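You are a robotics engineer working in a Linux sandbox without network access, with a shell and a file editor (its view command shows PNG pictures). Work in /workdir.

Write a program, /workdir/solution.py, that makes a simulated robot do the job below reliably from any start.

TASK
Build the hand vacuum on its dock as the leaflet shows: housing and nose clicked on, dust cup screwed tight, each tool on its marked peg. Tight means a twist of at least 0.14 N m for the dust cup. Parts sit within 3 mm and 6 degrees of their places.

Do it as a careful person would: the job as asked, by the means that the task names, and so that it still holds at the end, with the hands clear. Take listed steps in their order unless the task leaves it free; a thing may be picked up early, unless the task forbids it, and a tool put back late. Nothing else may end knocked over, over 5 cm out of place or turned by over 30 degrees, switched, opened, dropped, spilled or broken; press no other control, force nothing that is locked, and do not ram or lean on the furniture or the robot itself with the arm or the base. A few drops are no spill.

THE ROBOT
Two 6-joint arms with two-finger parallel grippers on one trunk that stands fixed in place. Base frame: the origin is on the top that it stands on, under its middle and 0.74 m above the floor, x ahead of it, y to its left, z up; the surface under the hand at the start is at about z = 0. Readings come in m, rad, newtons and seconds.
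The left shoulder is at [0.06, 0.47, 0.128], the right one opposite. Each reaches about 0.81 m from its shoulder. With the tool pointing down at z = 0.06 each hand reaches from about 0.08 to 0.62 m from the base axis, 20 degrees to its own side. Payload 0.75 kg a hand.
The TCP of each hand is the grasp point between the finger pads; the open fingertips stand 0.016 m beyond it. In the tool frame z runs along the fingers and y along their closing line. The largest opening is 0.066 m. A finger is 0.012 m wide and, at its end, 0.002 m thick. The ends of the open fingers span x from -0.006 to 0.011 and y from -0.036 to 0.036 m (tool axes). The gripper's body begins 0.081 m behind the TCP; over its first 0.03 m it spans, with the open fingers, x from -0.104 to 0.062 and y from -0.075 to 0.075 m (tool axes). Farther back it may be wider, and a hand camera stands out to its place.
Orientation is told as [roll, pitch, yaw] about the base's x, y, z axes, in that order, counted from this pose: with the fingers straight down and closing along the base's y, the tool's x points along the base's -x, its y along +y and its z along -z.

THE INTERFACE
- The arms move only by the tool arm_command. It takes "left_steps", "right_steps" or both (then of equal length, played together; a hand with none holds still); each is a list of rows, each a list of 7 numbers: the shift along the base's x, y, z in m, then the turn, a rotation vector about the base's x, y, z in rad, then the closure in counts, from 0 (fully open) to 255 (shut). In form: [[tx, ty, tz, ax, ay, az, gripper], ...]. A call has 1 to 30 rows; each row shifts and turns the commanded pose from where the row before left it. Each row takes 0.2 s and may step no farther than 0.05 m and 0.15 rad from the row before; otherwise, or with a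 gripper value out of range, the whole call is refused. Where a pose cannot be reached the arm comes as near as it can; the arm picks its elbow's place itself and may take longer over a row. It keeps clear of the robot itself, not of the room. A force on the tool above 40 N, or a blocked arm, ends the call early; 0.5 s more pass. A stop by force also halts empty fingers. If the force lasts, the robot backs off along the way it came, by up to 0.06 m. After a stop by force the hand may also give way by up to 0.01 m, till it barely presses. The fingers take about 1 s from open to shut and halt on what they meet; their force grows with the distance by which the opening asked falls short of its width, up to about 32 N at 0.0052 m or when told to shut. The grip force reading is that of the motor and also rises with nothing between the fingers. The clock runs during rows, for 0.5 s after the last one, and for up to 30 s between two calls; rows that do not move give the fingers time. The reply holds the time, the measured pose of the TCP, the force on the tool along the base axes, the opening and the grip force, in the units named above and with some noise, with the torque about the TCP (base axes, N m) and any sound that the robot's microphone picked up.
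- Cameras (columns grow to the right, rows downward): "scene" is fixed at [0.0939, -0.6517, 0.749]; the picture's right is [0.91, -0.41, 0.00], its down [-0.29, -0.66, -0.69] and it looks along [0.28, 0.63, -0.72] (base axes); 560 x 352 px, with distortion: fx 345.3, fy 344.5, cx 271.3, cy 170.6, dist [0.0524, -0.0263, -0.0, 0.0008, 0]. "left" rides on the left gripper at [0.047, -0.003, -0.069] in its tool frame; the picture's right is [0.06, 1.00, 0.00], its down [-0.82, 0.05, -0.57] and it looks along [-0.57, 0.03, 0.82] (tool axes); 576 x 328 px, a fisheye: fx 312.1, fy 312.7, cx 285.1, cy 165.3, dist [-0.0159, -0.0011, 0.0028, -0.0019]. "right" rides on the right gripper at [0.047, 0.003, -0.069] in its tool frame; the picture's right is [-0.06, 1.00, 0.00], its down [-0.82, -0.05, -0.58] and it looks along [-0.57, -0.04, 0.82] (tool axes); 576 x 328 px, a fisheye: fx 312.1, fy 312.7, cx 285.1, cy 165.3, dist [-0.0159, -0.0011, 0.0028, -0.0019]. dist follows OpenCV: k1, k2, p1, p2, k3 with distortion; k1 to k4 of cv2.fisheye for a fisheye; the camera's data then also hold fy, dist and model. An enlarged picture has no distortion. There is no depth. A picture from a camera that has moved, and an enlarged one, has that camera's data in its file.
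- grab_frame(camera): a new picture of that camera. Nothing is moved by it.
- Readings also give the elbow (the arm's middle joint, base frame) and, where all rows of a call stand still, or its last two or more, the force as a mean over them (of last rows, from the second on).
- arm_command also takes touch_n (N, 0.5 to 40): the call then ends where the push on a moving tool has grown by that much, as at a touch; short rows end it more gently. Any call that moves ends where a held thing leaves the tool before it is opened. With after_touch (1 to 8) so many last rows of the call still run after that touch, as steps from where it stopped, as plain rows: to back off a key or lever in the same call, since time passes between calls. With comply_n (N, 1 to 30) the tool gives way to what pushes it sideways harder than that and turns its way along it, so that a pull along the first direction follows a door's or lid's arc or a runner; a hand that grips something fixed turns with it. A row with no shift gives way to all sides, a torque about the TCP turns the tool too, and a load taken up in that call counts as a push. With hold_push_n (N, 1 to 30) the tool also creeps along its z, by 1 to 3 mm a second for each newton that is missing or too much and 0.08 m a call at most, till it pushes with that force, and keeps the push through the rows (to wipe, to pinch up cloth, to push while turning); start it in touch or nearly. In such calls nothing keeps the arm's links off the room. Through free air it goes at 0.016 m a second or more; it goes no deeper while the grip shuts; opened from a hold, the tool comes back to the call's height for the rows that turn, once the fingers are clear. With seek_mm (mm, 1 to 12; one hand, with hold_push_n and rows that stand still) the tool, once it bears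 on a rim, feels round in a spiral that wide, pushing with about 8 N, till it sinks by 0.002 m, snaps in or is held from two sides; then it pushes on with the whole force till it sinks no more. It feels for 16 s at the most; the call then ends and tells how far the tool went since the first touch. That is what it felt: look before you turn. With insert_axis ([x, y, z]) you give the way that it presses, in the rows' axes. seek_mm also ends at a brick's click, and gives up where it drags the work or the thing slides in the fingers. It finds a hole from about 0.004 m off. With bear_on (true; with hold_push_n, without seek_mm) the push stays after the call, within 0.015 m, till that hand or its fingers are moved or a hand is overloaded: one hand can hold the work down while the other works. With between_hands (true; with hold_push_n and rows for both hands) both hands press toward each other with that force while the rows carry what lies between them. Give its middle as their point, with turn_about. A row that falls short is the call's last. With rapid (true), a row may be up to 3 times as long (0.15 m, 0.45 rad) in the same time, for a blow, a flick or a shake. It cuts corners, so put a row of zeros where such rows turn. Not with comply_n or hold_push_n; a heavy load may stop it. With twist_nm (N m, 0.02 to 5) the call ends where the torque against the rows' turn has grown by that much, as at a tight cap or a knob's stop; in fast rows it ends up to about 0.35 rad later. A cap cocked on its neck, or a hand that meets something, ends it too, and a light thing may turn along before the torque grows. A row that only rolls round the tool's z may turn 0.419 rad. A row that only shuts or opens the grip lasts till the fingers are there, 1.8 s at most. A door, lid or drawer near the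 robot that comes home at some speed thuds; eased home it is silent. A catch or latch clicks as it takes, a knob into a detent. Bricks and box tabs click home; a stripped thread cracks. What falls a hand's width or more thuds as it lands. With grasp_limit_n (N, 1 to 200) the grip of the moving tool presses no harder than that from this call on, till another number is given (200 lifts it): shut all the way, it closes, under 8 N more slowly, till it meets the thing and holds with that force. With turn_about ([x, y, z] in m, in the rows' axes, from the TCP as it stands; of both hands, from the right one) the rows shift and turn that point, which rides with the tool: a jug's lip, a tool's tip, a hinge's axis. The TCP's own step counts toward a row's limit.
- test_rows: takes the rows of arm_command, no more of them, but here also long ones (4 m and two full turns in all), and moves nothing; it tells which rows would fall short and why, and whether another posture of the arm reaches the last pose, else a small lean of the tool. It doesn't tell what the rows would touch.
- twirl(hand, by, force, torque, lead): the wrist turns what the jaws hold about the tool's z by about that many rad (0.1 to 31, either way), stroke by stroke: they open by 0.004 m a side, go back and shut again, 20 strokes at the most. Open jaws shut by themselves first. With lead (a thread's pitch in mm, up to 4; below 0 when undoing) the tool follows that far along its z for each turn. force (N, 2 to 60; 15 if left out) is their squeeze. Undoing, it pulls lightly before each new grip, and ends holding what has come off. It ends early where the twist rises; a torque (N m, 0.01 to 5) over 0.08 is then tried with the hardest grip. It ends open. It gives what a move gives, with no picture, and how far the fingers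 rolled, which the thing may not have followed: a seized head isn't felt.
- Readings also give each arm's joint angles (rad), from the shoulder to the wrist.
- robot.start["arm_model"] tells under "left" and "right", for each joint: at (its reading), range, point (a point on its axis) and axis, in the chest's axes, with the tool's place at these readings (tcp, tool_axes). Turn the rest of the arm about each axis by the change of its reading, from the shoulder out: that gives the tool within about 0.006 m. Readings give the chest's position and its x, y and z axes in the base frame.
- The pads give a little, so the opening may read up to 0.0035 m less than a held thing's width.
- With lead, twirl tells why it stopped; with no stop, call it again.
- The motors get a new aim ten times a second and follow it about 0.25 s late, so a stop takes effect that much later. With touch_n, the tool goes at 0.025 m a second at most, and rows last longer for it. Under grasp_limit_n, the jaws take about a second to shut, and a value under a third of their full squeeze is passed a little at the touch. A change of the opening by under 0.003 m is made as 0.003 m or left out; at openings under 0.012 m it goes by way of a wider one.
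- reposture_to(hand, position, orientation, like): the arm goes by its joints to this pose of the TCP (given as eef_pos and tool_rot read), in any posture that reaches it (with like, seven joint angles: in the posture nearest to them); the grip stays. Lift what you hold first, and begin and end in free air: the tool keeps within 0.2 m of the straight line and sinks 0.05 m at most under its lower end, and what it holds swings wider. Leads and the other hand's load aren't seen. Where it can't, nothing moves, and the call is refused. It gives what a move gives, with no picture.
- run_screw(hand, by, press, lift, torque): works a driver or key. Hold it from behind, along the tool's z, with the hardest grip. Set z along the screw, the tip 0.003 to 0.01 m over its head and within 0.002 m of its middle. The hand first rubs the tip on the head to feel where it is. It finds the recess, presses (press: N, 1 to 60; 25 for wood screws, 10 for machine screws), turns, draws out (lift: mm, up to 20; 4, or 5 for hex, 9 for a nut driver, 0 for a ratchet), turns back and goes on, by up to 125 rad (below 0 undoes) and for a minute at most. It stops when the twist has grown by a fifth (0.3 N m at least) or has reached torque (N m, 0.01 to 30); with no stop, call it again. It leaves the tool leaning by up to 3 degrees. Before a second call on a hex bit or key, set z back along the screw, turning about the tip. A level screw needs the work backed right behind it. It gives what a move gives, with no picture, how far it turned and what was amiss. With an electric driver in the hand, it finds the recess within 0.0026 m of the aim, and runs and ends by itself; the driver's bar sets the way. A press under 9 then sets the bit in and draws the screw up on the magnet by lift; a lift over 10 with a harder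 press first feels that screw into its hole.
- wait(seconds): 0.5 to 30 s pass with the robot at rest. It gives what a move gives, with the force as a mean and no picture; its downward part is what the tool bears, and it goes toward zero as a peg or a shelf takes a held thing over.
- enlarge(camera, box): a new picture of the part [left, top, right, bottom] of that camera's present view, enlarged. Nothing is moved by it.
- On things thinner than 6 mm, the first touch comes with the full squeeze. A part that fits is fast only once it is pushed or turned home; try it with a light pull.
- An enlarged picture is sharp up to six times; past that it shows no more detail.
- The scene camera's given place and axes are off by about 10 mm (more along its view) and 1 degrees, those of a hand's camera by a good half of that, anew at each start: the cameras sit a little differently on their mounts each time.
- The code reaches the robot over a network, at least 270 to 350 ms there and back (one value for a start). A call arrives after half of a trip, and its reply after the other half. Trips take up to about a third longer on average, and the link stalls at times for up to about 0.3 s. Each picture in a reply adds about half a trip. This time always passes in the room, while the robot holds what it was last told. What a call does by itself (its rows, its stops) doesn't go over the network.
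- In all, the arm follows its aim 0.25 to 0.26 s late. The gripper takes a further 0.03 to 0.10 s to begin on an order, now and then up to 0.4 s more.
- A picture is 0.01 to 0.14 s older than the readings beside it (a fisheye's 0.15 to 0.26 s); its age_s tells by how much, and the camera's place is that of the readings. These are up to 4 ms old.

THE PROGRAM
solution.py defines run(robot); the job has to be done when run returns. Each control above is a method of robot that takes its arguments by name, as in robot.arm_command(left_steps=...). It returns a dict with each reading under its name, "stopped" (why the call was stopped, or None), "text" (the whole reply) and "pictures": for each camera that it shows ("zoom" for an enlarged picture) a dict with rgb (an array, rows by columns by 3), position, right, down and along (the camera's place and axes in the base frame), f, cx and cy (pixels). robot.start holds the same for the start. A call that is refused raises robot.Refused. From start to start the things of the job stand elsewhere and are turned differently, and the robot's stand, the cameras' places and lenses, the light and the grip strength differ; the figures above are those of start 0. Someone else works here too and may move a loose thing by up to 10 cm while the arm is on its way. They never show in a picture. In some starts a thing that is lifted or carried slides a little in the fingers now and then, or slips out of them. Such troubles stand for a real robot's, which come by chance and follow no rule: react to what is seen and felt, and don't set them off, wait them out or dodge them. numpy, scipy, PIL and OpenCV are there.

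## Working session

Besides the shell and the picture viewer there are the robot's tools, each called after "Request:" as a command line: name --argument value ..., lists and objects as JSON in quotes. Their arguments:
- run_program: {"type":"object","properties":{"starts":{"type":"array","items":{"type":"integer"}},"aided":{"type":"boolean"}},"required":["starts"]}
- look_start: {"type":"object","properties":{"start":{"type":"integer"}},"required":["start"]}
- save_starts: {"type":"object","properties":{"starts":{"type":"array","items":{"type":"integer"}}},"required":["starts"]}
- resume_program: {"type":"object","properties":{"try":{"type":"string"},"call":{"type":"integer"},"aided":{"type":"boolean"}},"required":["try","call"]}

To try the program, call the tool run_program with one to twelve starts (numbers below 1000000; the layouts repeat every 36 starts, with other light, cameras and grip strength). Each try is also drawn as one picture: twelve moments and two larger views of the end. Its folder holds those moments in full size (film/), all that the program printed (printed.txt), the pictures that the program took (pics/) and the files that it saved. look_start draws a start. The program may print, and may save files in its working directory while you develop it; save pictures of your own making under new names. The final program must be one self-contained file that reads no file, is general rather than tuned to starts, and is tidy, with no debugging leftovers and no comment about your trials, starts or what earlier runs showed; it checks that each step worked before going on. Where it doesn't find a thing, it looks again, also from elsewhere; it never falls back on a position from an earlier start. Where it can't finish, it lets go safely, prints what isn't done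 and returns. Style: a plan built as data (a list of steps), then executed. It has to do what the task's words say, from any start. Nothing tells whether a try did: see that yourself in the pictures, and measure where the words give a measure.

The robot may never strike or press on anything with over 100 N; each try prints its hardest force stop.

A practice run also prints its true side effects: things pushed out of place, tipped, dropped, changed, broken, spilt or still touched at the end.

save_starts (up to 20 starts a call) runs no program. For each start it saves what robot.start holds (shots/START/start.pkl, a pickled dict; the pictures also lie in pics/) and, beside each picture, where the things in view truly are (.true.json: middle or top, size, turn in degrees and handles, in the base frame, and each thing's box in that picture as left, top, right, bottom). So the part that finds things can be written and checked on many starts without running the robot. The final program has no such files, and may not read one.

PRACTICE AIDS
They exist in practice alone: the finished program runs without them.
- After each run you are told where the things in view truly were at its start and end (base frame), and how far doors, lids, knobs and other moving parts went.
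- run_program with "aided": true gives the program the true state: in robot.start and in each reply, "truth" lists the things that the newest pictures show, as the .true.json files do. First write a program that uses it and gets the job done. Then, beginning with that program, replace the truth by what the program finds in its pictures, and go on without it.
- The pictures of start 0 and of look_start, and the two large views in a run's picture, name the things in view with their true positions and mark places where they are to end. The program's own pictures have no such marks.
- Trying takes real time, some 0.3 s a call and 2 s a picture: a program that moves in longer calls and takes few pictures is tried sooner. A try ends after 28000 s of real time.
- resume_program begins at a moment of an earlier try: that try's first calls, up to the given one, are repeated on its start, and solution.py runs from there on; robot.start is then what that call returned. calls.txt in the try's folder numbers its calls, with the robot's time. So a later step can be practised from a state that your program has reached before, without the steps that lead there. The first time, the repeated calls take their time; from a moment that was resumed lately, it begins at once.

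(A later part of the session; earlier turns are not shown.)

```bash
cd /workdir; cat src/e_cell.py src/f_calibration.py src/h_grips.py
```

```text
# ---------------------------------------------------------------- the room and ways through it

ARM_FOOT = Turned([(0, 0), (120, 0), (120, 35), (102, 80), (92, 170), (0, 170)])
UNKNOWN = [Hull(grid((50, 800), (-350, 350), (0, 120))), Hull(grid((180, 800), (-650, 650), (0, 120))),
           Hull(grid((490, 800), (-330, 330), (0, 120)).tolist()
                + grid((570, 800), (-330, 330), (290,)).tolist())]
FAR, CRUISING = 0.03, 0.095  # room that is plenty; height that clears whatever stands on the board


class Cell:
    """Both arms and all that is known to stand round them."""

    def __init__(self, robot):
        self.robot, self.state, self.heard = robot, robot.start, ''
        self.arms = [Arm(self, name) for name in ('left', 'right')]
        self.things = {k: Thing('unknown', shape, pose()) for k, shape in enumerate(UNKNOWN)}
        self.feet = [Thing('foot', ARM_FOOT, pose((x, y, 0)))
                     for x, y in ((0.06, 0.47), (0.06, -0.47), (-0.05, 0))]
        self.setbacks = 0

    def call(self, control, **arguments):
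        try:
            reply = getattr(self.robot, control)(**arguments)
        except self.robot.Refused as refusal:
            dev.n += 1; log('  !! refused', control, refusal)  #DEV
            raise NoWay(f'{control} was refused: {refusal}') from refusal
        self.state = reply if 'left_joint angles' in reply else self.state
        self.heard += str(reply.get('heard') or '')
        dev.call(self, control, arguments, reply)  #DEV
        for arm in self.arms:
            if arm.load:
                arm.load.pose = arm.pose @ invert(arm.grasp)
        return reply

    def whim(self, shape):
        """Random costs, so that a try after a setback goes another way."""
        return 0.25 * min(self.setbacks, 4) * RANDOM.random(shape)

    @property
    def floors(self):
        """What a loose part may rest on. Only one that has fallen can lie on the dock."""
        return [self.things[name] for name in ('board', 'dock')[:1 + bool(self.setbacks)]]

    def nearer_arm(self, point):
        return min(self.arms, key=lambda arm: norm(point - shoulder(arm.side)))

    def obstacles(self, but=()):
        carried = [arm.load for arm in self.arms]
        return [thing for thing in (*self.things.values(), *self.feet)
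                if thing.name not in but and thing not in carried]

    def rooms(self, arm, q, opening=None, cargo=None, but=(), alone=False):
        """Distances of the arm and its cargo from the table, itself, the other arm and each thing."""
        opening = arm.opening if opening is None else opening
        centres, radii = arm.balls(q, opening, arm.cargo if cargo is None else cargo)
        palm, limbs = centres[:, -10 - len(PALM_BALLS):-13, None], centres[:, None, -10:]
        rooms = [(centres[:, :-3, 2] - radii[:-3]).min(1),
                 (norm(palm - limbs).min(2) - PALM_BALLS[:-3, 3]).min(1) - 0.04]
        if not alone:
            postures = np.vstack([arm.other.joints, arm.other.claimed])
            others, sizes = arm.other.balls(postures, arm.other.opening, arm.other.cargo)
            others, sizes = np.vstack(others), np.tile(sizes, len(postures))
            near = norm(centres - others.mean(0)) < norm(others - others.mean(0)).max() + 0.12
            room = np.ones(near.shape)
            room[near] = (cdist(centres[near], others) - np.maximum(sizes, 0.008)).min(1, initial=1)
            rooms.append((room - radii).min(1) - 0.005)
        centres, radii = centres[:, :-3], radii[:-3]
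        low, high = centres.min(1), centres.max(1)
        for thing in self.obstacles(but):
            corners = carry(thing.pose, thing.shape.corners)
            near = ((low < corners.max(0) + 0.07) & (high > corners.min(0) - 0.07)).all(1)
            rooms.append(np.full(len(q), FAR))
            if near.any():
                rooms[-1][near] = (thing.shape.distance(local(thing.pose, centres[near])) - radii).min(1)
        return np.transpose(rooms)

    def clearance(self, arm, q, *details, **more):
        return np.minimum(self.rooms(arm, q, *details, **more).min(1), FAR)

    @staticmethod
    def ways(arm, goal):
        """Postures, and ways through them from the arm's own (0) to the goal (1), the shortest first."""
        nodes, exits, middles = [arm.joints, goal], [[0], [1]], [[]]
        for end, own in zip(nodes[:2], exits):
            T = forward(arm.side, end)
            inward = unit((shoulder(arm.side) - T[:3, 3]) * (1, 1, 0))
            for up, back, home in grid((0, 0.05, 0.11, 0.18), (0, 0.07), (0, 0.09))[1:]:
                q = inverse(arm.side, shifted(T, up * UP - back * T[:3, 2] + home * inward))
                if reachable(q):
                    own.append(len(nodes))
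                    nodes.append(q)
        for waist, lift in grid(np.linspace(arm.joints[0], goal[0], 3), (-0.9, -0.4)):
            middles.append([len(nodes)])
            nodes.append(np.r_[waist, lift, 1.1 - lift, (arm.joints[3:] + goal[3:]) / 2])
        lengths = cdist(nodes * LEVERS, nodes * LEVERS)
        ways = [list(dict.fromkeys([0, a, *middle, b, 1]))
                for a, middle, b in itertools.product(exits[0], middles, exits[1])]
        ways.sort(key=lambda way: lengths[way[:-1], way[1:]].sum() + 0.02 * len(way))
        return np.array(nodes), lengths, ways

    def route(self, arm, goal, margin, height):
        """A short way of straight legs in joint space that keeps this margin and height, or None.

        Near its two ends it need only win room from what they are close to.
        """
        nodes, lengths, ways = self.ways(arm, goal)
        tips, at_ends = forward(arm.side, nodes[:2])[:, :3, 3], self.rooms(arm, nodes[:2])
        if at_ends[1].min() < 0:
            return None
        margins, slopes = np.full((2, at_ends.shape[1]), [[margin], [8 * margin]])
        margins[0], slopes[0] = height, 8 * height
        clear = {}

        def is_clear(leg):
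            if leg not in clear:
                q = np.linspace(*nodes[list(leg)], int(lengths[leg] / 0.014) + 2)
                away = np.maximum(cdist(forward(arm.side, q)[:, :3, 3], tips) - 0.01, 0)
                wanted = (at_ends - 1.5 * MM + slopes * away[..., None]).min(1)
                clear[leg] = (self.rooms(arm, q) >= np.minimum(margins, wanted)).all()
            return clear[leg]

        for way in ways:
            legs = sorted(zip(way, way[1:]), key=lambda leg: (leg not in clear, lengths[leg]))
            if all(map(is_clear, legs)):
                return nodes[way[1:]]
            if len(clear) > 150:
                break
        return None

    def drive(self, arm, goal):
        """Goes to a posture by a free way, and checks that the arm has got there."""
        for _ in range(3):
            self.steady(arm)
            ways = (self.route(arm, goal, *room) for room in ((0.018, CRUISING), (0.012, 0.03), (0.006, 0.01)))
            way = next((way for way in ways if way is not None), None)
            if way is None:
                log('  no way', arm.name, arm.joints, goal, (self.rooms(arm, np.array([arm.joints, goal])) * 1e3).round(0))  #DEV
                raise NoWay(f'no free way for the {arm.name} arm')
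            arm.follow(way, 0.16 if arm.load else 0.22, hold=1)
            miss = gap(forward(arm.side, goal), arm.pose)
            if norm(miss[:3]) < 14 * MM and norm(miss[3:]) < 3 * DEG and abs(arm.joints - goal).max() < 0.3:
                return self.steady(arm)
            log('  !! missed', arm.name, goal, arm.joints - goal, miss)  #DEV
            arm.reset_aim()
        raise Trouble(f'the {arm.name} arm does not get where it is sent')

    def steady(self, arm):
        """Sets an aim right that a stop has shifted, if the arm has room for that."""
        if not arm.aim_known and self.clearance(arm, arm.joints[None]) > 12 * MM:
            log('  !! reset', arm.name)  #DEV
            arm.reset_aim()

    def travel(self, arm, goal):
        """Drives to a posture, with the other arm out of the way unless that holds something."""
        if not arm.other.grips:
            self.park(arm.other)
        self.drive(arm, goal)

    def park(self, arm):
        goal = inverse(arm.side, pose((0.27, 0.42 * arm.side, 0.3), pointing(-0.3 * arm.side, 0.2)))
        if abs(arm.joints - goal).max() > 0.1:
            self.drive(arm, goal)

    def viewpoints(self, arm, point, distances, elevations, rolls=(0,)):
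        """Free postures whose camera looks at the point, as joints and (heading, elevation, distance)."""
        ahead = np.arctan2(*(point - shoulder(arm.side))[1::-1])
        choices = grid(ahead + np.arange(-5, 6) * 0.3, elevations, distances, rolls)
        heading, elevation, distance, roll = choices.T
        sight = pointing(heading, np.pi / 2 - elevation)
        axes = sight @ about(2, roll) @ about(1, 25 * DEG)
        eyes = point - distance[:, None] * sight[..., 2]
        q = inverse(arm.side, pose(eyes - axes @ arm.mount[:3, 3], axes))
        free = reachable(q)
        if free.any():
            free[free] = self.clearance(arm, q[free], alone=not arm.other.grips) > 0.022
        if not free.any():
            raise NoWay(f'the {arm.name} camera gets no view')
        return q[free], choices[free]


# ---------------------------------------------------------------- calibration

def mount_from_fingers(cell, arm):
    """Where the camera sits on the hand, from a picture of the fingers."""
    for attempt in range(4):
        arm.jaws((46 + 4 * attempt) * MM)
        view = arm.picture()
        view.blockers = []
        tries = [Thing('fingers', fingers(arm.opening), arm.pose) for _ in range(3)]
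        scores = [locate(view, thing, spread(6, 6, 0.8, 0.8), scales=[1]) for thing in tries]
        log('fingers', arm.name, np.round(scores, 2))  #DEV
        keep('fingers', view, [tries[np.argmax(scores)]], opening=arm.opening)  #DEV
        if max(scores) > 0.5:
            arm.jaws(WIDEST)
            return invert(tries[np.argmax(scores)].pose) @ view.pose
        arm.follow([arm.joints + (0.1, 0, 0, 0, 0, 0.3)])
    raise Trouble(f'the {arm.name} camera does not see its fingers')


class Calibration:
    """Joint offsets and camera mounts of both arms, from many sights of the dock."""

    def __init__(self, cell):
        self.cell, self.sights = cell, []
        self.by_fingers = [mount_from_fingers(cell, arm) for arm in cell.arms]
        for arm, mount in zip(cell.arms, self.by_fingers):
            arm.mount = mount

    def add(self, view, dock, start):
        """Takes in that the view shows the dock at the pose `start`, and solves anew."""
        self.sights.append((view.arm, view.readings, invert(view.pose) @ start))
        arms = self.cell.arms

        def unpack(x):
            mounts = [nudged(arm.given_mount, step, arm.given_mount[:3, 3])
                      for arm, step in zip(arms, x[12:24].reshape(2, 6))]
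            place = pose((*(start[:2, 3] + x[24:26]), BOARD_TOP), about(2, yaw(start) + x[26]))
            return x[:12].reshape(2, 6), mounts, place

        def misfit(x):
            offsets, mounts, place = unpack(x)
            terms = [offsets.ravel() / np.tile([0.8, 0.5, 0.5, 2, 1.5, 1.5], 2) / DEG,
                     x[12:24] / np.tile(spread(6, 6, 0.6, 0.6), 2)]
            terms += [gap(invert(seen), invert(mount)) / spread(0.5, 0.6, 0.4, 0.4)
                      for seen, mount in zip(self.by_fingers, mounts)]
            for arm, readings, seen in self.sights:
                k = arms.index(arm)
                error = gap(forward(arm.side, readings + offsets[k]) @ mounts[k] @ seen, place)
                terms.append(error / spread(0.6, 0.7, 0.2, 0.15))
            return np.concatenate(terms)

        solution = least_squares(misfit, np.zeros(27), loss='soft_l1', f_scale=2.5, x_scale=0.01,
                                 max_nfev=12, ftol=1e-3)
        offsets, mounts, dock.pose = unpack(solution.x)
        for arm, own, mount in zip(arms, offsets, mounts):
            arm.offsets, arm.mount = own, mount
        log('  calib', np.degrees(offsets).round(1).tolist(), dock.pose[:2, 3], np.degrees(yaw(dock.pose)).round(1), 'worst', abs(solution.fun[24:]).max().round(1))  #DEV

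    def look_round(self, arm, dock, wanted=5):
        """Looks at the dock from postures that differ as much as they can."""
        q, _ = self.cell.viewpoints(arm, dock.centre, (0.27, 0.32, 0.38), np.arange(0.5, 1.5, 0.15),
                                    rolls=(-0.6, 0, 0.6))
        weights, taken = np.array([3, 2, 2, 1, 1.5, 0.5]), [arm.joints]
        for _ in range(wanted + 4):
            sights = sum(sight[0] is arm for sight in self.sights)
            if sights >= wanted:
                return
            novelty = cdist(q * weights, taken * weights).min(1)
            taken.append(q[np.argmax(novelty - 0.45 * norm((q - arm.joints) * weights))])
            try:
                self.cell.travel(arm, taken[-1])
            except NoWay:
                continue
            view = arm.picture(dock.centre, 0.17 if sights < 2 else 0.14)
            unsure = (spread(14, 10, 2.5, 2.5), spread(5, 5, 1.5, 1.5), spread(2.5, 2.5, 0.6, 0.6))
            tries = [dock.at(dock.pose) for _ in range(3 if sights < 2 else 1)]
            scores = [locate(view, thing, unsure[min(sights, 2)], scales=[1]) for thing in tries]
            log('dock', arm.name, np.round(scores, 2), (gap(tries[np.argmax(scores)].pose, dock.pose) * np.repeat([1e3, 1 / DEG], 3)).round(1))  #DEV
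            keep('dock', view, [tries[np.argmax(scores)]])  #DEV
            if max(scores) > 0.3:
                self.add(view, dock, tries[np.argmax(scores)].pose)
        if sights < 3:
            raise Trouble(f'the {arm.name} camera sees too little of the dock')


# ---------------------------------------------------------------- choosing grips

# Where a part may be held: at what height, how wide it is there, how far toward the
# fingertips its axis lies, and for the flat nozzles from what side (degrees).
BANDS = {
    'battery handle': [(30, 50, 3), (44, 50, 3)],
    'fan motor': [(35.5, 41, 8), (15, 36, 7)],
    'motor housing': [(22, 50, 3), (34, 50, 3)],
    'foam filter': [(16, 37, 8)],
    'pleated filter': [(27, 29, 7)],
    'mesh shroud': [(26, 43, 4), (38, 43, 4)],
    'dust cup': [(36, 50, 3), (50, 50, 3), (62, 50, 3)],
    'nose cone': [(33, 19, 9)],
    'slot nozzle': [(18, 26, 8), (32, 25.5, 6), (52, 24, 5, 0), (46, 21, 6, 90)],
    'dusting brush': [(18, 26, 8), (36, 34, 6)],
    'wide nozzle': [(18, 26, 8), (36, 23, 6, 90), (57, 56.4, 5, 0)],
}
LEDGES = {'motor housing': (48, 44), 'dust cup': (75, 24), 'nose cone': (22, 19)}  # height, and the width above it
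RUN_UP = 50 * MM  # straight way of the fingers to a grip and away from it
LIFT = 40 * MM
Grips = namedtuple('Grips', 'poses widths openings tilts')
Grip = namedtuple('Grip', 'pose width opening')


def backed(tools, distance):
    return shifted(tools, -distance * tools[..., :3, 2])


def spun(place, shape):
    """The poses that the shape's symmetry makes alike."""
    return place @ pose(axes=about(2, np.arange(0, 360, 10 if shape.round else 180) * DEG))


@cache
def grips(name):
    """Kinds of grip on a part. Each has several tool poses, which its symmetry makes alike."""
    shape, kinds = PARTS[name], []
    alike = np.arange(0, 360, 15 if shape.round else 180)
    for height, width, depth, *side in BANDS[name]:
        sides = side or np.arange(0, alike[1], 15)
        for tilt, heading in grid(np.arange(-165, 181, 15), sides):
            axes = pointing((heading + alike) * DEG, tilt * DEG)
            tools = pose((height * UP - axes @ (3, 0, depth)) * MM, axes)
            way = backed(tools[:1], np.linspace(0, RUN_UP, 9)[:, None])
            palm = shape.distance(carry(tools[0], PALM_BALLS[:, :3])) - PALM_BALLS[:, 3]
            shut = shape.distance(carry(tools[0], finger_points(width * MM)))
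            openings = [opening for opening in np.minimum(np.arange(12, 30, 4) + width, 66) * MM
                        if shape.distance(carry(way, finger_points(opening))).min() > 4.4 * MM]
            if palm.min() > 4 * MM and shut.min() > -1.2 * MM and openings:
                kinds.append((tools, width * MM, openings[0], tilt * DEG))
    return Grips(*map(np.array, zip(*kinds)))


def pressing_grips(name):
    """Kinds of grip that have the lowest corner of each fingertip just over the part's ledge."""
    height, width = LEDGES[name]
    tilts = np.array([15, 25, 35, 45, 55]) * DEG
    axes = np.array([pointing(np.arange(24) * np.pi / 12, tilt) for tilt in tilts])
    tools = pose(((height + 2.5) * UP - axes @ (8, 0, 15.5)) * MM, axes)
    return Grips(tools, np.full(len(tilts), width * MM), np.full(len(tilts), (width + 16) * MM), tilts)


def grip_of(kinds, kind, alike):
    return Grip(kinds.poses[kind, alike], kinds.widths[kind], kinds.openings[kind])


def strain(q):
    """How near a posture is to a stretched elbow, a straight wrist or a joint's stop."""
    stops = np.minimum(q - LOWEST, HIGHEST - q)
    return (np.maximum(1 - stops / (0.3, 0.3, 0.75, 0.3, 0.35, 0.9), 0) ** 2) @ (1, 1, 1.5, 1, 1, 1)


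def hardship(cell, arm, thing, tools, openings, rise):
    """What it costs to hold the thing with each of the tool poses, to lift it and to let it go."""
    stations = np.stack([tools, backed(tools, RUN_UP / 2), backed(tools, RUN_UP),
                         shifted(tools, UP * rise / 2), shifted(tools, UP * rise)], 1)
    q = inverse(arm.side, stations)
    good = reachable(q).all(1) & (abs(q - q[:, :1]).max((1, 2)) < 0.9)
    costs = cell.whim(len(tools))
    for k in range(5 if rise else 3):
        if good.any():
            room = cell.clearance(arm, q[good, k], openings[good], NOTHING, [thing.name], not arm.other.grips)
            costs[good] += np.maximum(1 - room / (12 * MM), 0) ** 2 * (1.5 if k == 0 else 0.6)
            good[good] = room > 1.5 * MM
    slant = abs(tools[:, 2, 1])
    return np.where(good, costs + strain(q).max(1) + 2 * slant ** 2, np.inf)


def grip_costs(cell, arm, thing, kinds, rise=LIFT, among=None):
    """The cost of each kind of grip and each of its poses on the thing."""
    costs = np.full(kinds.poses.shape[:2], np.inf)
    among = np.ones(len(costs), bool) if among is None else among
    tools = thing.pose @ kinds.poses[among].reshape(-1, 4, 4)
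    openings = np.repeat(kinds.openings[among], costs.shape[1])
    costs[among] = hardship(cell, arm, thing, tools, openings, rise).reshape(-1, costs.shape[1])
    return costs


def easiest_grip(cell, arms, thing, kinds, liking):
    """The arm and the grip that cost least on a thing which stays where it is."""
    costs = np.array([grip_costs(cell, arm, thing, kinds, 0, np.isfinite(liking)) + liking[:, None] for arm in arms])
    if not np.isfinite(costs.min()):
        raise NoWay(f'no grip on the {thing.name}')
    k, kind, alike = np.unravel_index(costs.argmin(), costs.shape)
    log('  grip', thing.name, arms[k].name, round(kinds.tilts[kind] / DEG), costs.min().round(2))  #DEV
    return arms[k], grip_of(kinds, kind, alike)


def free_spots(cell, thing, count=6):
    """Level spots, well apart, with much room round them."""
    board, others = cell.things['board'], cell.obstacles([thing.name, 'board'])
    spots = grid(np.arange(0.2, 0.5, 0.02), np.arange(-0.4, 0.41, 0.02), [0.025])
    spots = spots[ground(spots[:, None] + level_grid(0.04, 0.04, 0.04), [board]).all(1)]
    room = np.min([other.shape.distance(local(other.pose, spots)) for other in others], 0)
    worth, chosen = np.minimum(room, 0.075) - 0.06 * norm(spots - thing.centre), []
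    worth[room < thing.shape.radius + 8 * MM] = -np.inf
    while len(chosen) < count and np.isfinite(worth).any():
        chosen.append(spots[np.argmax(worth)])
        worth[norm(spots - chosen[-1]) < 0.11] = -np.inf
    return chosen


def resting_places(cell, thing):
    """Free places where the part may stand, then those where it may lie, each with its bother."""
    standing = [about(2, spin) for spin in np.arange(1 if thing.shape.round else 4) * np.pi / 4]
    lying = [about(2, k * np.pi / 3) @ about(1, LYING[thing.name] * DEG) for k in range(6)]
    for bother, ways in ((1.5, standing), (4, lying)):
        for spot, axes in itertools.product(free_spots(cell, thing), ways):
            yield bother, resting(thing.name, axes, spot, [cell.things['board']])


Move = namedtuple('Move', 'cost arm grip place')  # no place: straight into the assembly


def plan_move(cell, thing, seat, rise):
    """The next grip on a part, and where to set it down first if no grip suits its seat as well."""
    kinds = grips(thing.name)
    upright = abs(kinds.tilts) < 95 * DEG
    liking = 0.6 * ((abs(kinds.tilts) - 35 * DEG) / (50 * DEG)) ** 2 + 0.3 * (kinds.tilts < 0)
    now = {arm: grip_costs(cell, arm, thing, kinds) for arm in cell.arms}
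    last = {arm: grip_costs(cell, arm, thing.at(seat), kinds, rise, upright).min(1) + liking for arm in cell.arms}

    def cheapest(there, place=None, more=0):
        totals = {arm: now[arm].min(1) + there[arm] for arm in cell.arms}
        arm = min(totals, key=lambda arm: totals[arm].min())
        kind = totals[arm].argmin()
        return Move(totals[arm][kind] + more, arm, grip_of(kinds, kind, now[arm][kind].argmin()), place)

    best = cheapest(last)
    for bother, down in resting_places(cell, thing):
        if best.cost < bother + 0.7:
            break
        there = {arm: grip_costs(cell, arm, down, kinds, among=np.isfinite(now[arm].min(1)) | np.isfinite(last[arm])).min(1)
                 for arm in cell.arms}
        onward = min(min((there[arm] + last[arm]).min() for arm in cell.arms), 20 + 10 * norm(down.centre - seat[:3, 3]))
        best = min(best, cheapest(there, down.pose, bother + onward), key=lambda move: move.cost)
    if not np.isfinite(best.cost):
        raise NoWay(f'no grip on the {thing.name}')
    return best


def plan_stroke(cell, arm, thing):
    """The grip that turns an upright part farthest clockwise with ease, and the angle of that turn."""
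    kinds = grips(thing.name)
    low = kinds.poses[:, 0, 2, 3] < 0.65 * thing.shape.height
    costs = grip_costs(cell, arm, thing, kinds, 0, low & (kinds.tilts > -1e-3) & (kinds.tilts < 70 * DEG))
    q = inverse(arm.side, thing.pose @ kinds.poses)
    worst, strokes = costs, []
    for count in range(1, 9):
        jump = abs(np.roll(q, count, 1) - np.roll(q, count - 1, 1)).max(2)
        worst = np.where(jump < 0.6, np.maximum(worst, np.roll(costs, count, 1)), np.inf)
        totals = worst + 4 / count + 0.5 * kinds.tilts[:, None]
        strokes.append((totals.min(), count, *np.unravel_index(totals.argmin(), totals.shape)))
    cost, count, kind, alike = min(strokes)
    if not np.isfinite(cost):
        raise NoWay(f'no way to turn the {thing.name}')
    log('  stroke', arm.name, 'tilt', round(kinds.tilts[kind] / DEG), 'by', count * 15, 'cost', cost.round(2), q[kind, alike], q[kind, alike - count])  #DEV
    return grip_of(kinds, kind, alike), count * 15 * DEG
```

```bash
cd /workdir; cat src/i_eyes.py src/j_hands.py
```

```text
# ---------------------------------------------------------------- looking

SWEEP = [(0.47, 0.33), (0.33, 0.45), (0.2, 0.33), (0.36, 0.2), (0.18, 0.1), (0.34, 0.0)]
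STEEP, FLAT = np.arange(0.6, 1.5, 0.12), np.arange(0.3, 1.0, 0.15)  # elevations of a camera
NEAR, HIGH = (0.19, 0.23, 0.28, 0.34), (0.42, 0.46, 0.38, 0.34, 0.3)  # its distances, the best first


class Eyes:
    """Keeps what the cell knows of the things up to date."""

    def __init__(self, cell):
        self.cell, self.things = cell, cell.things

    def others(self, *but):
        """The things that may hide another."""
        return self.cell.obstacles(['board', 'unknown', *but])

    def sight(self, arm, point, half, distances, elevations, liking, things=()):
        """A picture of the point from where little hides the things. `liking` prices each line of sight."""
        q, choices = self.cell.viewpoints(arm, point, distances, elevations)
        eyes = (forward(arm.side, q) @ arm.mount)[:, :3, 3]
        costs = (liking(unit(point - eyes)) + 5 * abs(choices[:, 2] - distances[0]) + 0.4 * strain(q)
                 + 0.3 * norm((q - arm.joints) * LEVERS) + self.cell.whim(len(q)))
        order = np.argsort(costs)[:20]
        if things:
            spots = np.vstack([carry(thing.pose, thing.shape.corners) for thing in things])
            spots = spots[norm(spots - point) < half]
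            blockers = self.others(*(thing.name for thing in things)) + [arm.other.outline()] * arm.other.grips
            costs[order] += [3 * hidden(spots, eye, blockers).mean() for eye in eyes[order]]
        for k in sorted(order, key=costs.__getitem__)[:5]:
            with suppress(NoWay):
                self.cell.travel(arm, q[k])
                return arm.picture(point, half)
        raise NoWay(f'the {arm.name} camera gets no view')

    def two_sights(self, point, half, distances, elevations, liking=lambda rays: 0, things=()):
        """Pictures of the point from two different sides."""
        arm = self.cell.nearer_arm(point)
        first = self.sight(arm, point, half, distances, elevations, liking, things)

        def elsewhere(rays):
            return liking(rays) + 5 * np.maximum(rays @ unit(point - first.eye) - 0.65, 0)

        return [first, self.sight(arm, point, half, distances, elevations, elsewhere, things)]

    def sweep(self, arm, elevation=1.25):
        """Pictures of the arm's half of the table."""
        views = []
        for x, y in SWEEP:
            point = np.array([x, y * arm.side, 0.02])
            ahead = pointing(np.arctan2(*(point - shoulder(arm.side))[1::-1]), np.pi / 2 - elevation)[:, 2]
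            with suppress(NoWay):
                views.append(self.sight(arm, point, None, HIGH, STEEP, lambda rays: 1.5 * norm(rays - ahead)))
                keep('raw', views[-1])  #DEV
        return views

    def survey(self):
        """Calibrates the arms, and finds the board, the leaflet, the dock and the parts."""
        cell, views, dock = self.cell, [], None
        for arm in cell.arms:
            arm.reset_aim()
            cell.park(arm)
        calibration = Calibration(cell)
        for arm in cell.arms:
            views += self.sweep(arm, 1.25 - 0.15 * (cell.setbacks % 3))
            if not dock:
                view, dock = find_dock(views[::-1])
                calibration.add(view, dock, dock.pose)
            calibration.look_round(arm, dock)
        cell.park(cell.arms[-1])
        for view in views:
            view.recalibrate()
        board = find_upright(views, 'board', BOARD, (0.33, 0, 0), 0.06, 0.14)
        leaflet = find_upright(views, 'leaflet', LEAFLET, board.pose[:3, 3] + (0.28, 0, 0), 0.06, 0.14)
        self.things.clear()
        self.things.update(board=board, dock=dock, leaflet=leaflet)
        guesses = find_parts(views, list(PARTS), self.others(), [board])
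        self.things.update({guess.thing.name: guess.thing for guess in guesses})
        log('found', [(g.thing.name[:4], round(float(g.share), 2)) for g in guesses]); dev.check(self.things)  #DEV
        return [guess.thing.name for guess in guesses if guess.share > 0.4]

    def close_up(self, name, loose):
        """Finds out from two sides exactly how a part lies. Tells whether it is there at all."""
        thing, known, floors = self.things[name], self.others(name), self.cell.floors
        spot, axis = np.r_[thing.centre[:2], TABLE[0, 2]], thing.pose[:3, 2]
        try:
            views = self.two_sights(thing.centre, 0.075, NEAR, STEEP, things=[thing],
                                    liking=lambda rays: abs(rays[:, 2] + 0.8) + 0.8 * abs(abs(rays @ axis) - 0.65))
        finally:
            del self.things[name]
        guesses = [refine(views, thing, flat=False), *explain(views, spot, [name], known, floors)]
        if ranked(guesses)[0].share < 0.45:
            guesses += explain(views, spot, [other for other in loose if other != name], known, floors)
        log('look', name, [(g.thing.name[:4], int(g.evidence), round(float(g.share), 2), int(lean(g.thing.pose) / DEG)) for g in ranked(guesses)[:6]])  #DEV
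        thing, _, share = ranked(guesses)[0]
        scores = fit(views, [thing], [spread(2, 2, 3, 5)], known, reaches=(8, 6, 4, 3, 2, 1.5))
        for view in views: keep('look ' + name, view, [thing], known)  #DEV
        log('  fit', scores.round(2), thing.centre, round(lean(thing.pose) / DEG, 1))  #DEV
        if share > (0.3 if thing.name == name else 0.5) and scores.min() > MET:
            if thing.name == 'foam filter' and lean(thing.pose) > 120 * DEG:
                thing.pose = thing.pose @ pose(2 * thing.shape.middle, about(0, np.pi))
            self.things[thing.name] = thing
        return name in self.things

    def find(self, name, loose):
        """Finds a loose part exactly: where it was, else round there, else anywhere on the table."""
        last, wrong = self.things.get(name), []
        if last and self.close_up(name, loose):
            return self.things[name]
        for elevation in [None] * bool(last) + [1.25, 0.9]:
            if elevation:
                views = [view for arm in self.cell.arms for view in self.sweep(arm, elevation)]
            else:
                views = self.two_sights(np.r_[last.centre[:2], 0.02], 0.22, HIGH[2:], STEEP[3:])
                for view in views: keep('round', view)  #DEV
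            for _ in range(2):
                found = find_parts(views, [name], self.others() + wrong, self.cell.floors)
                log('search', name, elevation, [(g.thing.centre, g.share) for g in found])  #DEV
                if not found:
                    break
                self.things[name] = found[0].thing
                wrong.append(found[0].thing)
                if self.close_up(name, loose):
                    return self.things[name]
        raise Trouble(f'the {name} is nowhere to be seen')

    def find_dock(self, built):
        """Finds the dock anew, and takes what is built on it to have gone along."""
        dock, others = self.things['dock'], self.others('dock')
        for distances in (HIGH[3:], HIGH):
            views = self.two_sights(dock.centre, 0.55 * distances[0], distances, STEEP[2:])
            seen = dock.at(dock.pose)
            if locate(views[1], seen, spread(3, 1.5, 0.5, 1.5), others) < WELL_MET:
                _, seen = find_dock(views)
                others = self.others('dock', *built)
            seen.pose = pose((*seen.pose[:2, 3], dock.pose[2, 3]), about(2, yaw(seen.pose)))
            search(views, seen, spread(3, 1.5, 0.3, 1.5), others)
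            scores = fit(views, [seen], [spread(3, 1.5, 0.3, 1.5)], others)
            log('dock again', scores.round(2), (gap(seen.pose, dock.pose) * np.repeat([1e3, 1 / DEG], 3)).round(1))  #DEV
            for view in views: keep('dock again', view, [seen], others)  #DEV
            if scores.min() > MET:
                shift = level(seen.pose) @ invert(dock.pose)
                for name in ('dock', *built):
                    self.things[name].pose = shift @ self.things[name].pose
                return
        raise Trouble('the dock is not to be seen')

    def look_in_hand(self, arm):
        """Measures how the part sits in the fingers."""
        part, view = arm.load, arm.picture()
        if part.name in SOFT:
            share = np.clip((arm.opening + MM) / arm.grip.width, 0.7, 1)
            part.shape = Squashed(PARTS[part.name], arm.grasp[:3, 1], share)
        score = locate(view, part, spread(2.5, 2.5, 4, 2), self.others())
        log('  in hand', round(score, 2), 'moved', (gap(invert(arm.pose) @ part.pose, invert(arm.grasp), part.shape.middle) * np.repeat([1e3, 1 / DEG], 3)).round(1), 'width', arm.opening)  #DEV
        keep('hand ' + part.name, view, [part], self.others())  #DEV
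        if score < MET:
            raise Unseen(f'the {part.name} is not in the fingers as it was taken')
        arm.grasp = invert(part.pose) @ arm.pose
        return view

    def compare(self, own, side, part, base, others):
        """Fits a part and its base to two pictures. The first has the say on where the part is."""
        seen, unsure, priors = part.at(part.pose), spread(2, 1.5, 0.5, 0.7), [part.pose, base.pose]
        locate(side, seen, unsure, [base, *others], scales=(1, 1.5, 3))
        side.pose = shifted(side.pose, part.centre - seen.centre)
        for scale in (1, 1.5, 3):
            part.pose, base.pose = priors
            search([own, side], base, scale * unsure, [part, *others])
            scores = fit([own, side], [part, base], [spread(1, 1, 1.5, 1.5), scale * unsure], others, priors=priors)
            log('  compare', scores.round(2).tolist(), 'base moved', ((base.pose - priors[1])[:3, 3] * 1e3).round(1), 'lean', round(lean(base.pose) / DEG, 1))  #DEV
            if scores[:, 1].min() > MET:
                break
        keep('own ' + part.name, own, [part, base], others); keep('side ' + part.name, side, [part, base], others)  #DEV
        if scores[:, 1].min() < MET:
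            raise Unseen(f'the {part.name} or its place is not where it should be seen')


# ---------------------------------------------------------------- taking and leaving

STRIDE = 10 * MM  # shorter steps get lost in the joints' friction
BEARING = 5  # N by which the load on the tool grows where a part is set on something
TIGHT = 0.26  # N m of twist as the wrists read it, which is up to 0.08 too much


class Hands:
    """Takes parts, carries them and lets them go."""

    def __init__(self, cell, eyes):
        self.cell, self.eyes = cell, eyes

    def reach_for(self, arm, thing, grip):
        """Brings the open fingers round a thing, after a last look at it from close by."""
        self.cell.travel(arm, inverse(arm.side, backed(thing.pose @ grip.pose, RUN_UP)))
        arm.jaws(grip.opening)
        before = thing.pose  #DEV
        view, others = arm.picture(thing.centre, 0.06), self.eyes.others()
        score = locate(view, thing, spread(1.5, 1, 1.5, 1.5), others, scales=(1, 1, 2))
        log('reach', thing.name, arm.name, 'score', round(score, 2), 'share', round(certainty(view, thing), 2), (gap(thing.pose, before, thing.shape.middle) * np.repeat([1e3, 1 / DEG], 3)).round(1))  #DEV
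        keep('take ' + thing.name, view, [thing], others)  #DEV
        if score < MET:
            raise Trouble(f'the {thing.name} is no longer where it was')
        arm.grip = grip
        arm.slide(backed(thing.pose @ grip.pose, 25 * MM), 0.1, hold=0)
        arm.slide(thing.pose @ grip.pose, 0.05, touch_n=15)
        arm.settle(thing.pose @ grip.pose, within=(1.2, 1.5, 2), rounds=2)

    @staticmethod
    def shut(arm, thing):
        arm.jaws(0, SOFT.get(thing.name, 200))
        log('  shut', arm.opening, 'for', arm.grip.width, arm.cell.state[arm.name + '_grasp_force'])  #DEV
        if abs(arm.opening - arm.grip.width) > 7 * MM:
            raise Trouble(f'the fingers missed the {thing.name}')

    def take(self, arm, thing, grip):
        self.reach_for(arm, thing, grip)
        self.shut(arm, thing)
        arm.load, arm.grasp = thing, grip.pose
        self.lift(arm)
        self.eyes.look_in_hand(arm)

    def lift(self, arm, least=LIFT):
        """Raises what the hand holds straight up till it is clear of all round it."""
        goals = shifted(arm.pose, np.outer(np.arange(least, 0.13, 0.01), UP))
        q = inverse(arm.side, goals)
        if reachable(q).any():
            room = self.cell.clearance(arm, q[reachable(q)], alone=True)
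            arm.slide(goals[reachable(q)][np.argmax(np.minimum(room, 10 * MM))], 0.06)

    def let_go(self, arm):
        """Opens the fingers and draws them back, or up if there is more room."""
        if arm.load:
            arm.load.shape = PARTS[arm.load.name]
        arm.load, arm.claimed = None, arm.claimed[:0]
        arm.jaws(max(arm.grip.opening, arm.opening + 8 * MM))
        arm.grip = None
        goals = [backed(arm.pose, RUN_UP), backed(arm.pose, 0.6 * RUN_UP), shifted(arm.pose, RUN_UP * UP)]
        routes = [route for route in map(arm.line, goals) if reachable(route).all()]
        if routes:
            arm.follow(max(routes, key=lambda route: min(self.cell.clearance(arm, route[-1:])[0], 2 * MM)), 0.08, hold=1)

    def carry_over(self, arm, places, rise, bothers=0):
        """Brings the held part to some height over that one of the places which suits the arm best."""
        tools = places @ arm.grasp
        costs = hardship(self.cell, arm, arm.load, tools, np.full(len(tools), arm.grip.opening), rise) + bothers
        costs += 0.1 * np.nan_to_num(norm((inverse(arm.side, tools) - arm.joints) * LEVERS))
        log('  over', costs.min().round(2))  #DEV
        for k in np.argsort(costs)[:min(4, np.isfinite(costs).sum())]:
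            with suppress(NoWay):
                self.cell.travel(arm, inverse(arm.side, shifted(tools[k], rise * UP)))
                return places[k]
        raise NoWay(f'the {arm.load.name} cannot be set down with this grip')

    @staticmethod
    def sink(arm, place, entry, beyond):
        """Lowers the held part to its entry, then in strides till it bears. Returns its height over the place."""
        goal, foot, free = place @ arm.grasp, invert(arm.grasp)[:3, 3], arm.wrench[2]
        first = entry + 1.5 * MM
        for stop in np.linspace(first, -beyond, int((first + beyond) / STRIDE + 0.7) + 1):
            arm.ease(shifted(goal, stop * UP), foot, hold=2)
            log('    sink', round(stop * 1e3, 1), 'off', (gap(arm.load.pose, place) * np.repeat([1e3, 1 / DEG], 3)).round(1), arm.wrench.round(2))  #DEV
            if arm.wrench[2] - free > BEARING and gap(arm.load.pose, place)[2] > stop + 1.5 * MM:
                break
        height = gap(arm.load.pose, place)[2]
        arm.relax()
        return height

    def tighten(self, arm, thing, angle):
        """Turns a thing in strokes of this angle, in steps that shorten as the twist grows. Tells if it got tight."""
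        turns = about(2, -np.arange(0, angle + DEG, 5 * DEG))
        arc, twist = inverse(arm.side, level(thing.pose) @ pose(axes=turns) @ arm.grip.pose), 0
        for _ in range(int(20 / angle)):
            self.shut(arm, thing)
            rest = arc[1:]
            while len(rest) and twist < TIGHT:
                piece, rest = np.split(rest, [3 if twist < 0.12 else 1])
                arm.follow(piece, 0.16, hold=0, push=4)
                twist = (arm.wrench[5] - arm.other.wrench[5]) / 2
                log('    turn', len(rest), round(twist, 2), 'off', (gap(arm.pose @ invert(arm.grip.pose), thing.pose) * np.repeat([1e3, 1 / DEG], 3)).round(1), arm.wrench.round(2), arm.other.wrench.round(2), self.cell.heard)  #DEV
            arm.relax()
            if twist >= TIGHT:
                return True
            arm.jaws(arm.grip.opening)
            arm.follow(arc[::-1], 0.2)
        return False

    def set_down(self, arm, places, bothers=0):
        """Stands or lays the held part on one of the places, turned about its axis as suits the arm."""
        turned = np.concatenate([spun(place, arm.load.shape) for place in places])
        place = self.carry_over(arm, turned, LIFT, np.repeat(bothers, len(turned) // len(places)) if np.ndim(bothers) else 0)
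        arm.slide(shifted(place, 15 * MM * UP) @ arm.grasp, 0.06)
        with suppress(Unseen):
            self.eyes.look_in_hand(arm)
        self.sink(arm, place, 3 * MM, 6 * MM)
        self.let_go(arm)

    def put_aside(self, arm):
        """Sets the held part down at a free spot, as it is held if it can neither stand nor lie."""
        part = arm.load
        bothers, places = zip(*((bother, down.pose) for bother, down in resting_places(self.cell, part)))
        try:
            self.set_down(arm, places, bothers)
        except NoWay:
            spots = free_spots(self.cell, part)
            axes = about(2, np.arange(12) * np.pi / 6) @ part.pose[:3, :3]
            self.set_down(arm, [resting(part.name, own, spot, self.cell.floors).pose for spot in spots for own in axes])

    def free(self, arm):
        """Leaves the hand empty and away from what it has touched."""
        if arm.load:
            self.cell.call('wait', seconds=1.5)
            if arm.opening > 0.4 * arm.grip.width:
                self.lift(arm, least=10 * MM)
                with suppress(Unseen):
                    self.eyes.look_in_hand(arm)
                return self.put_aside(arm)
            arm.load.pose = resting(arm.load.name, arm.load.pose[:3, :3], arm.load.centre, self.cell.floors).pose
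        if arm.grip:
            self.let_go(arm)
```

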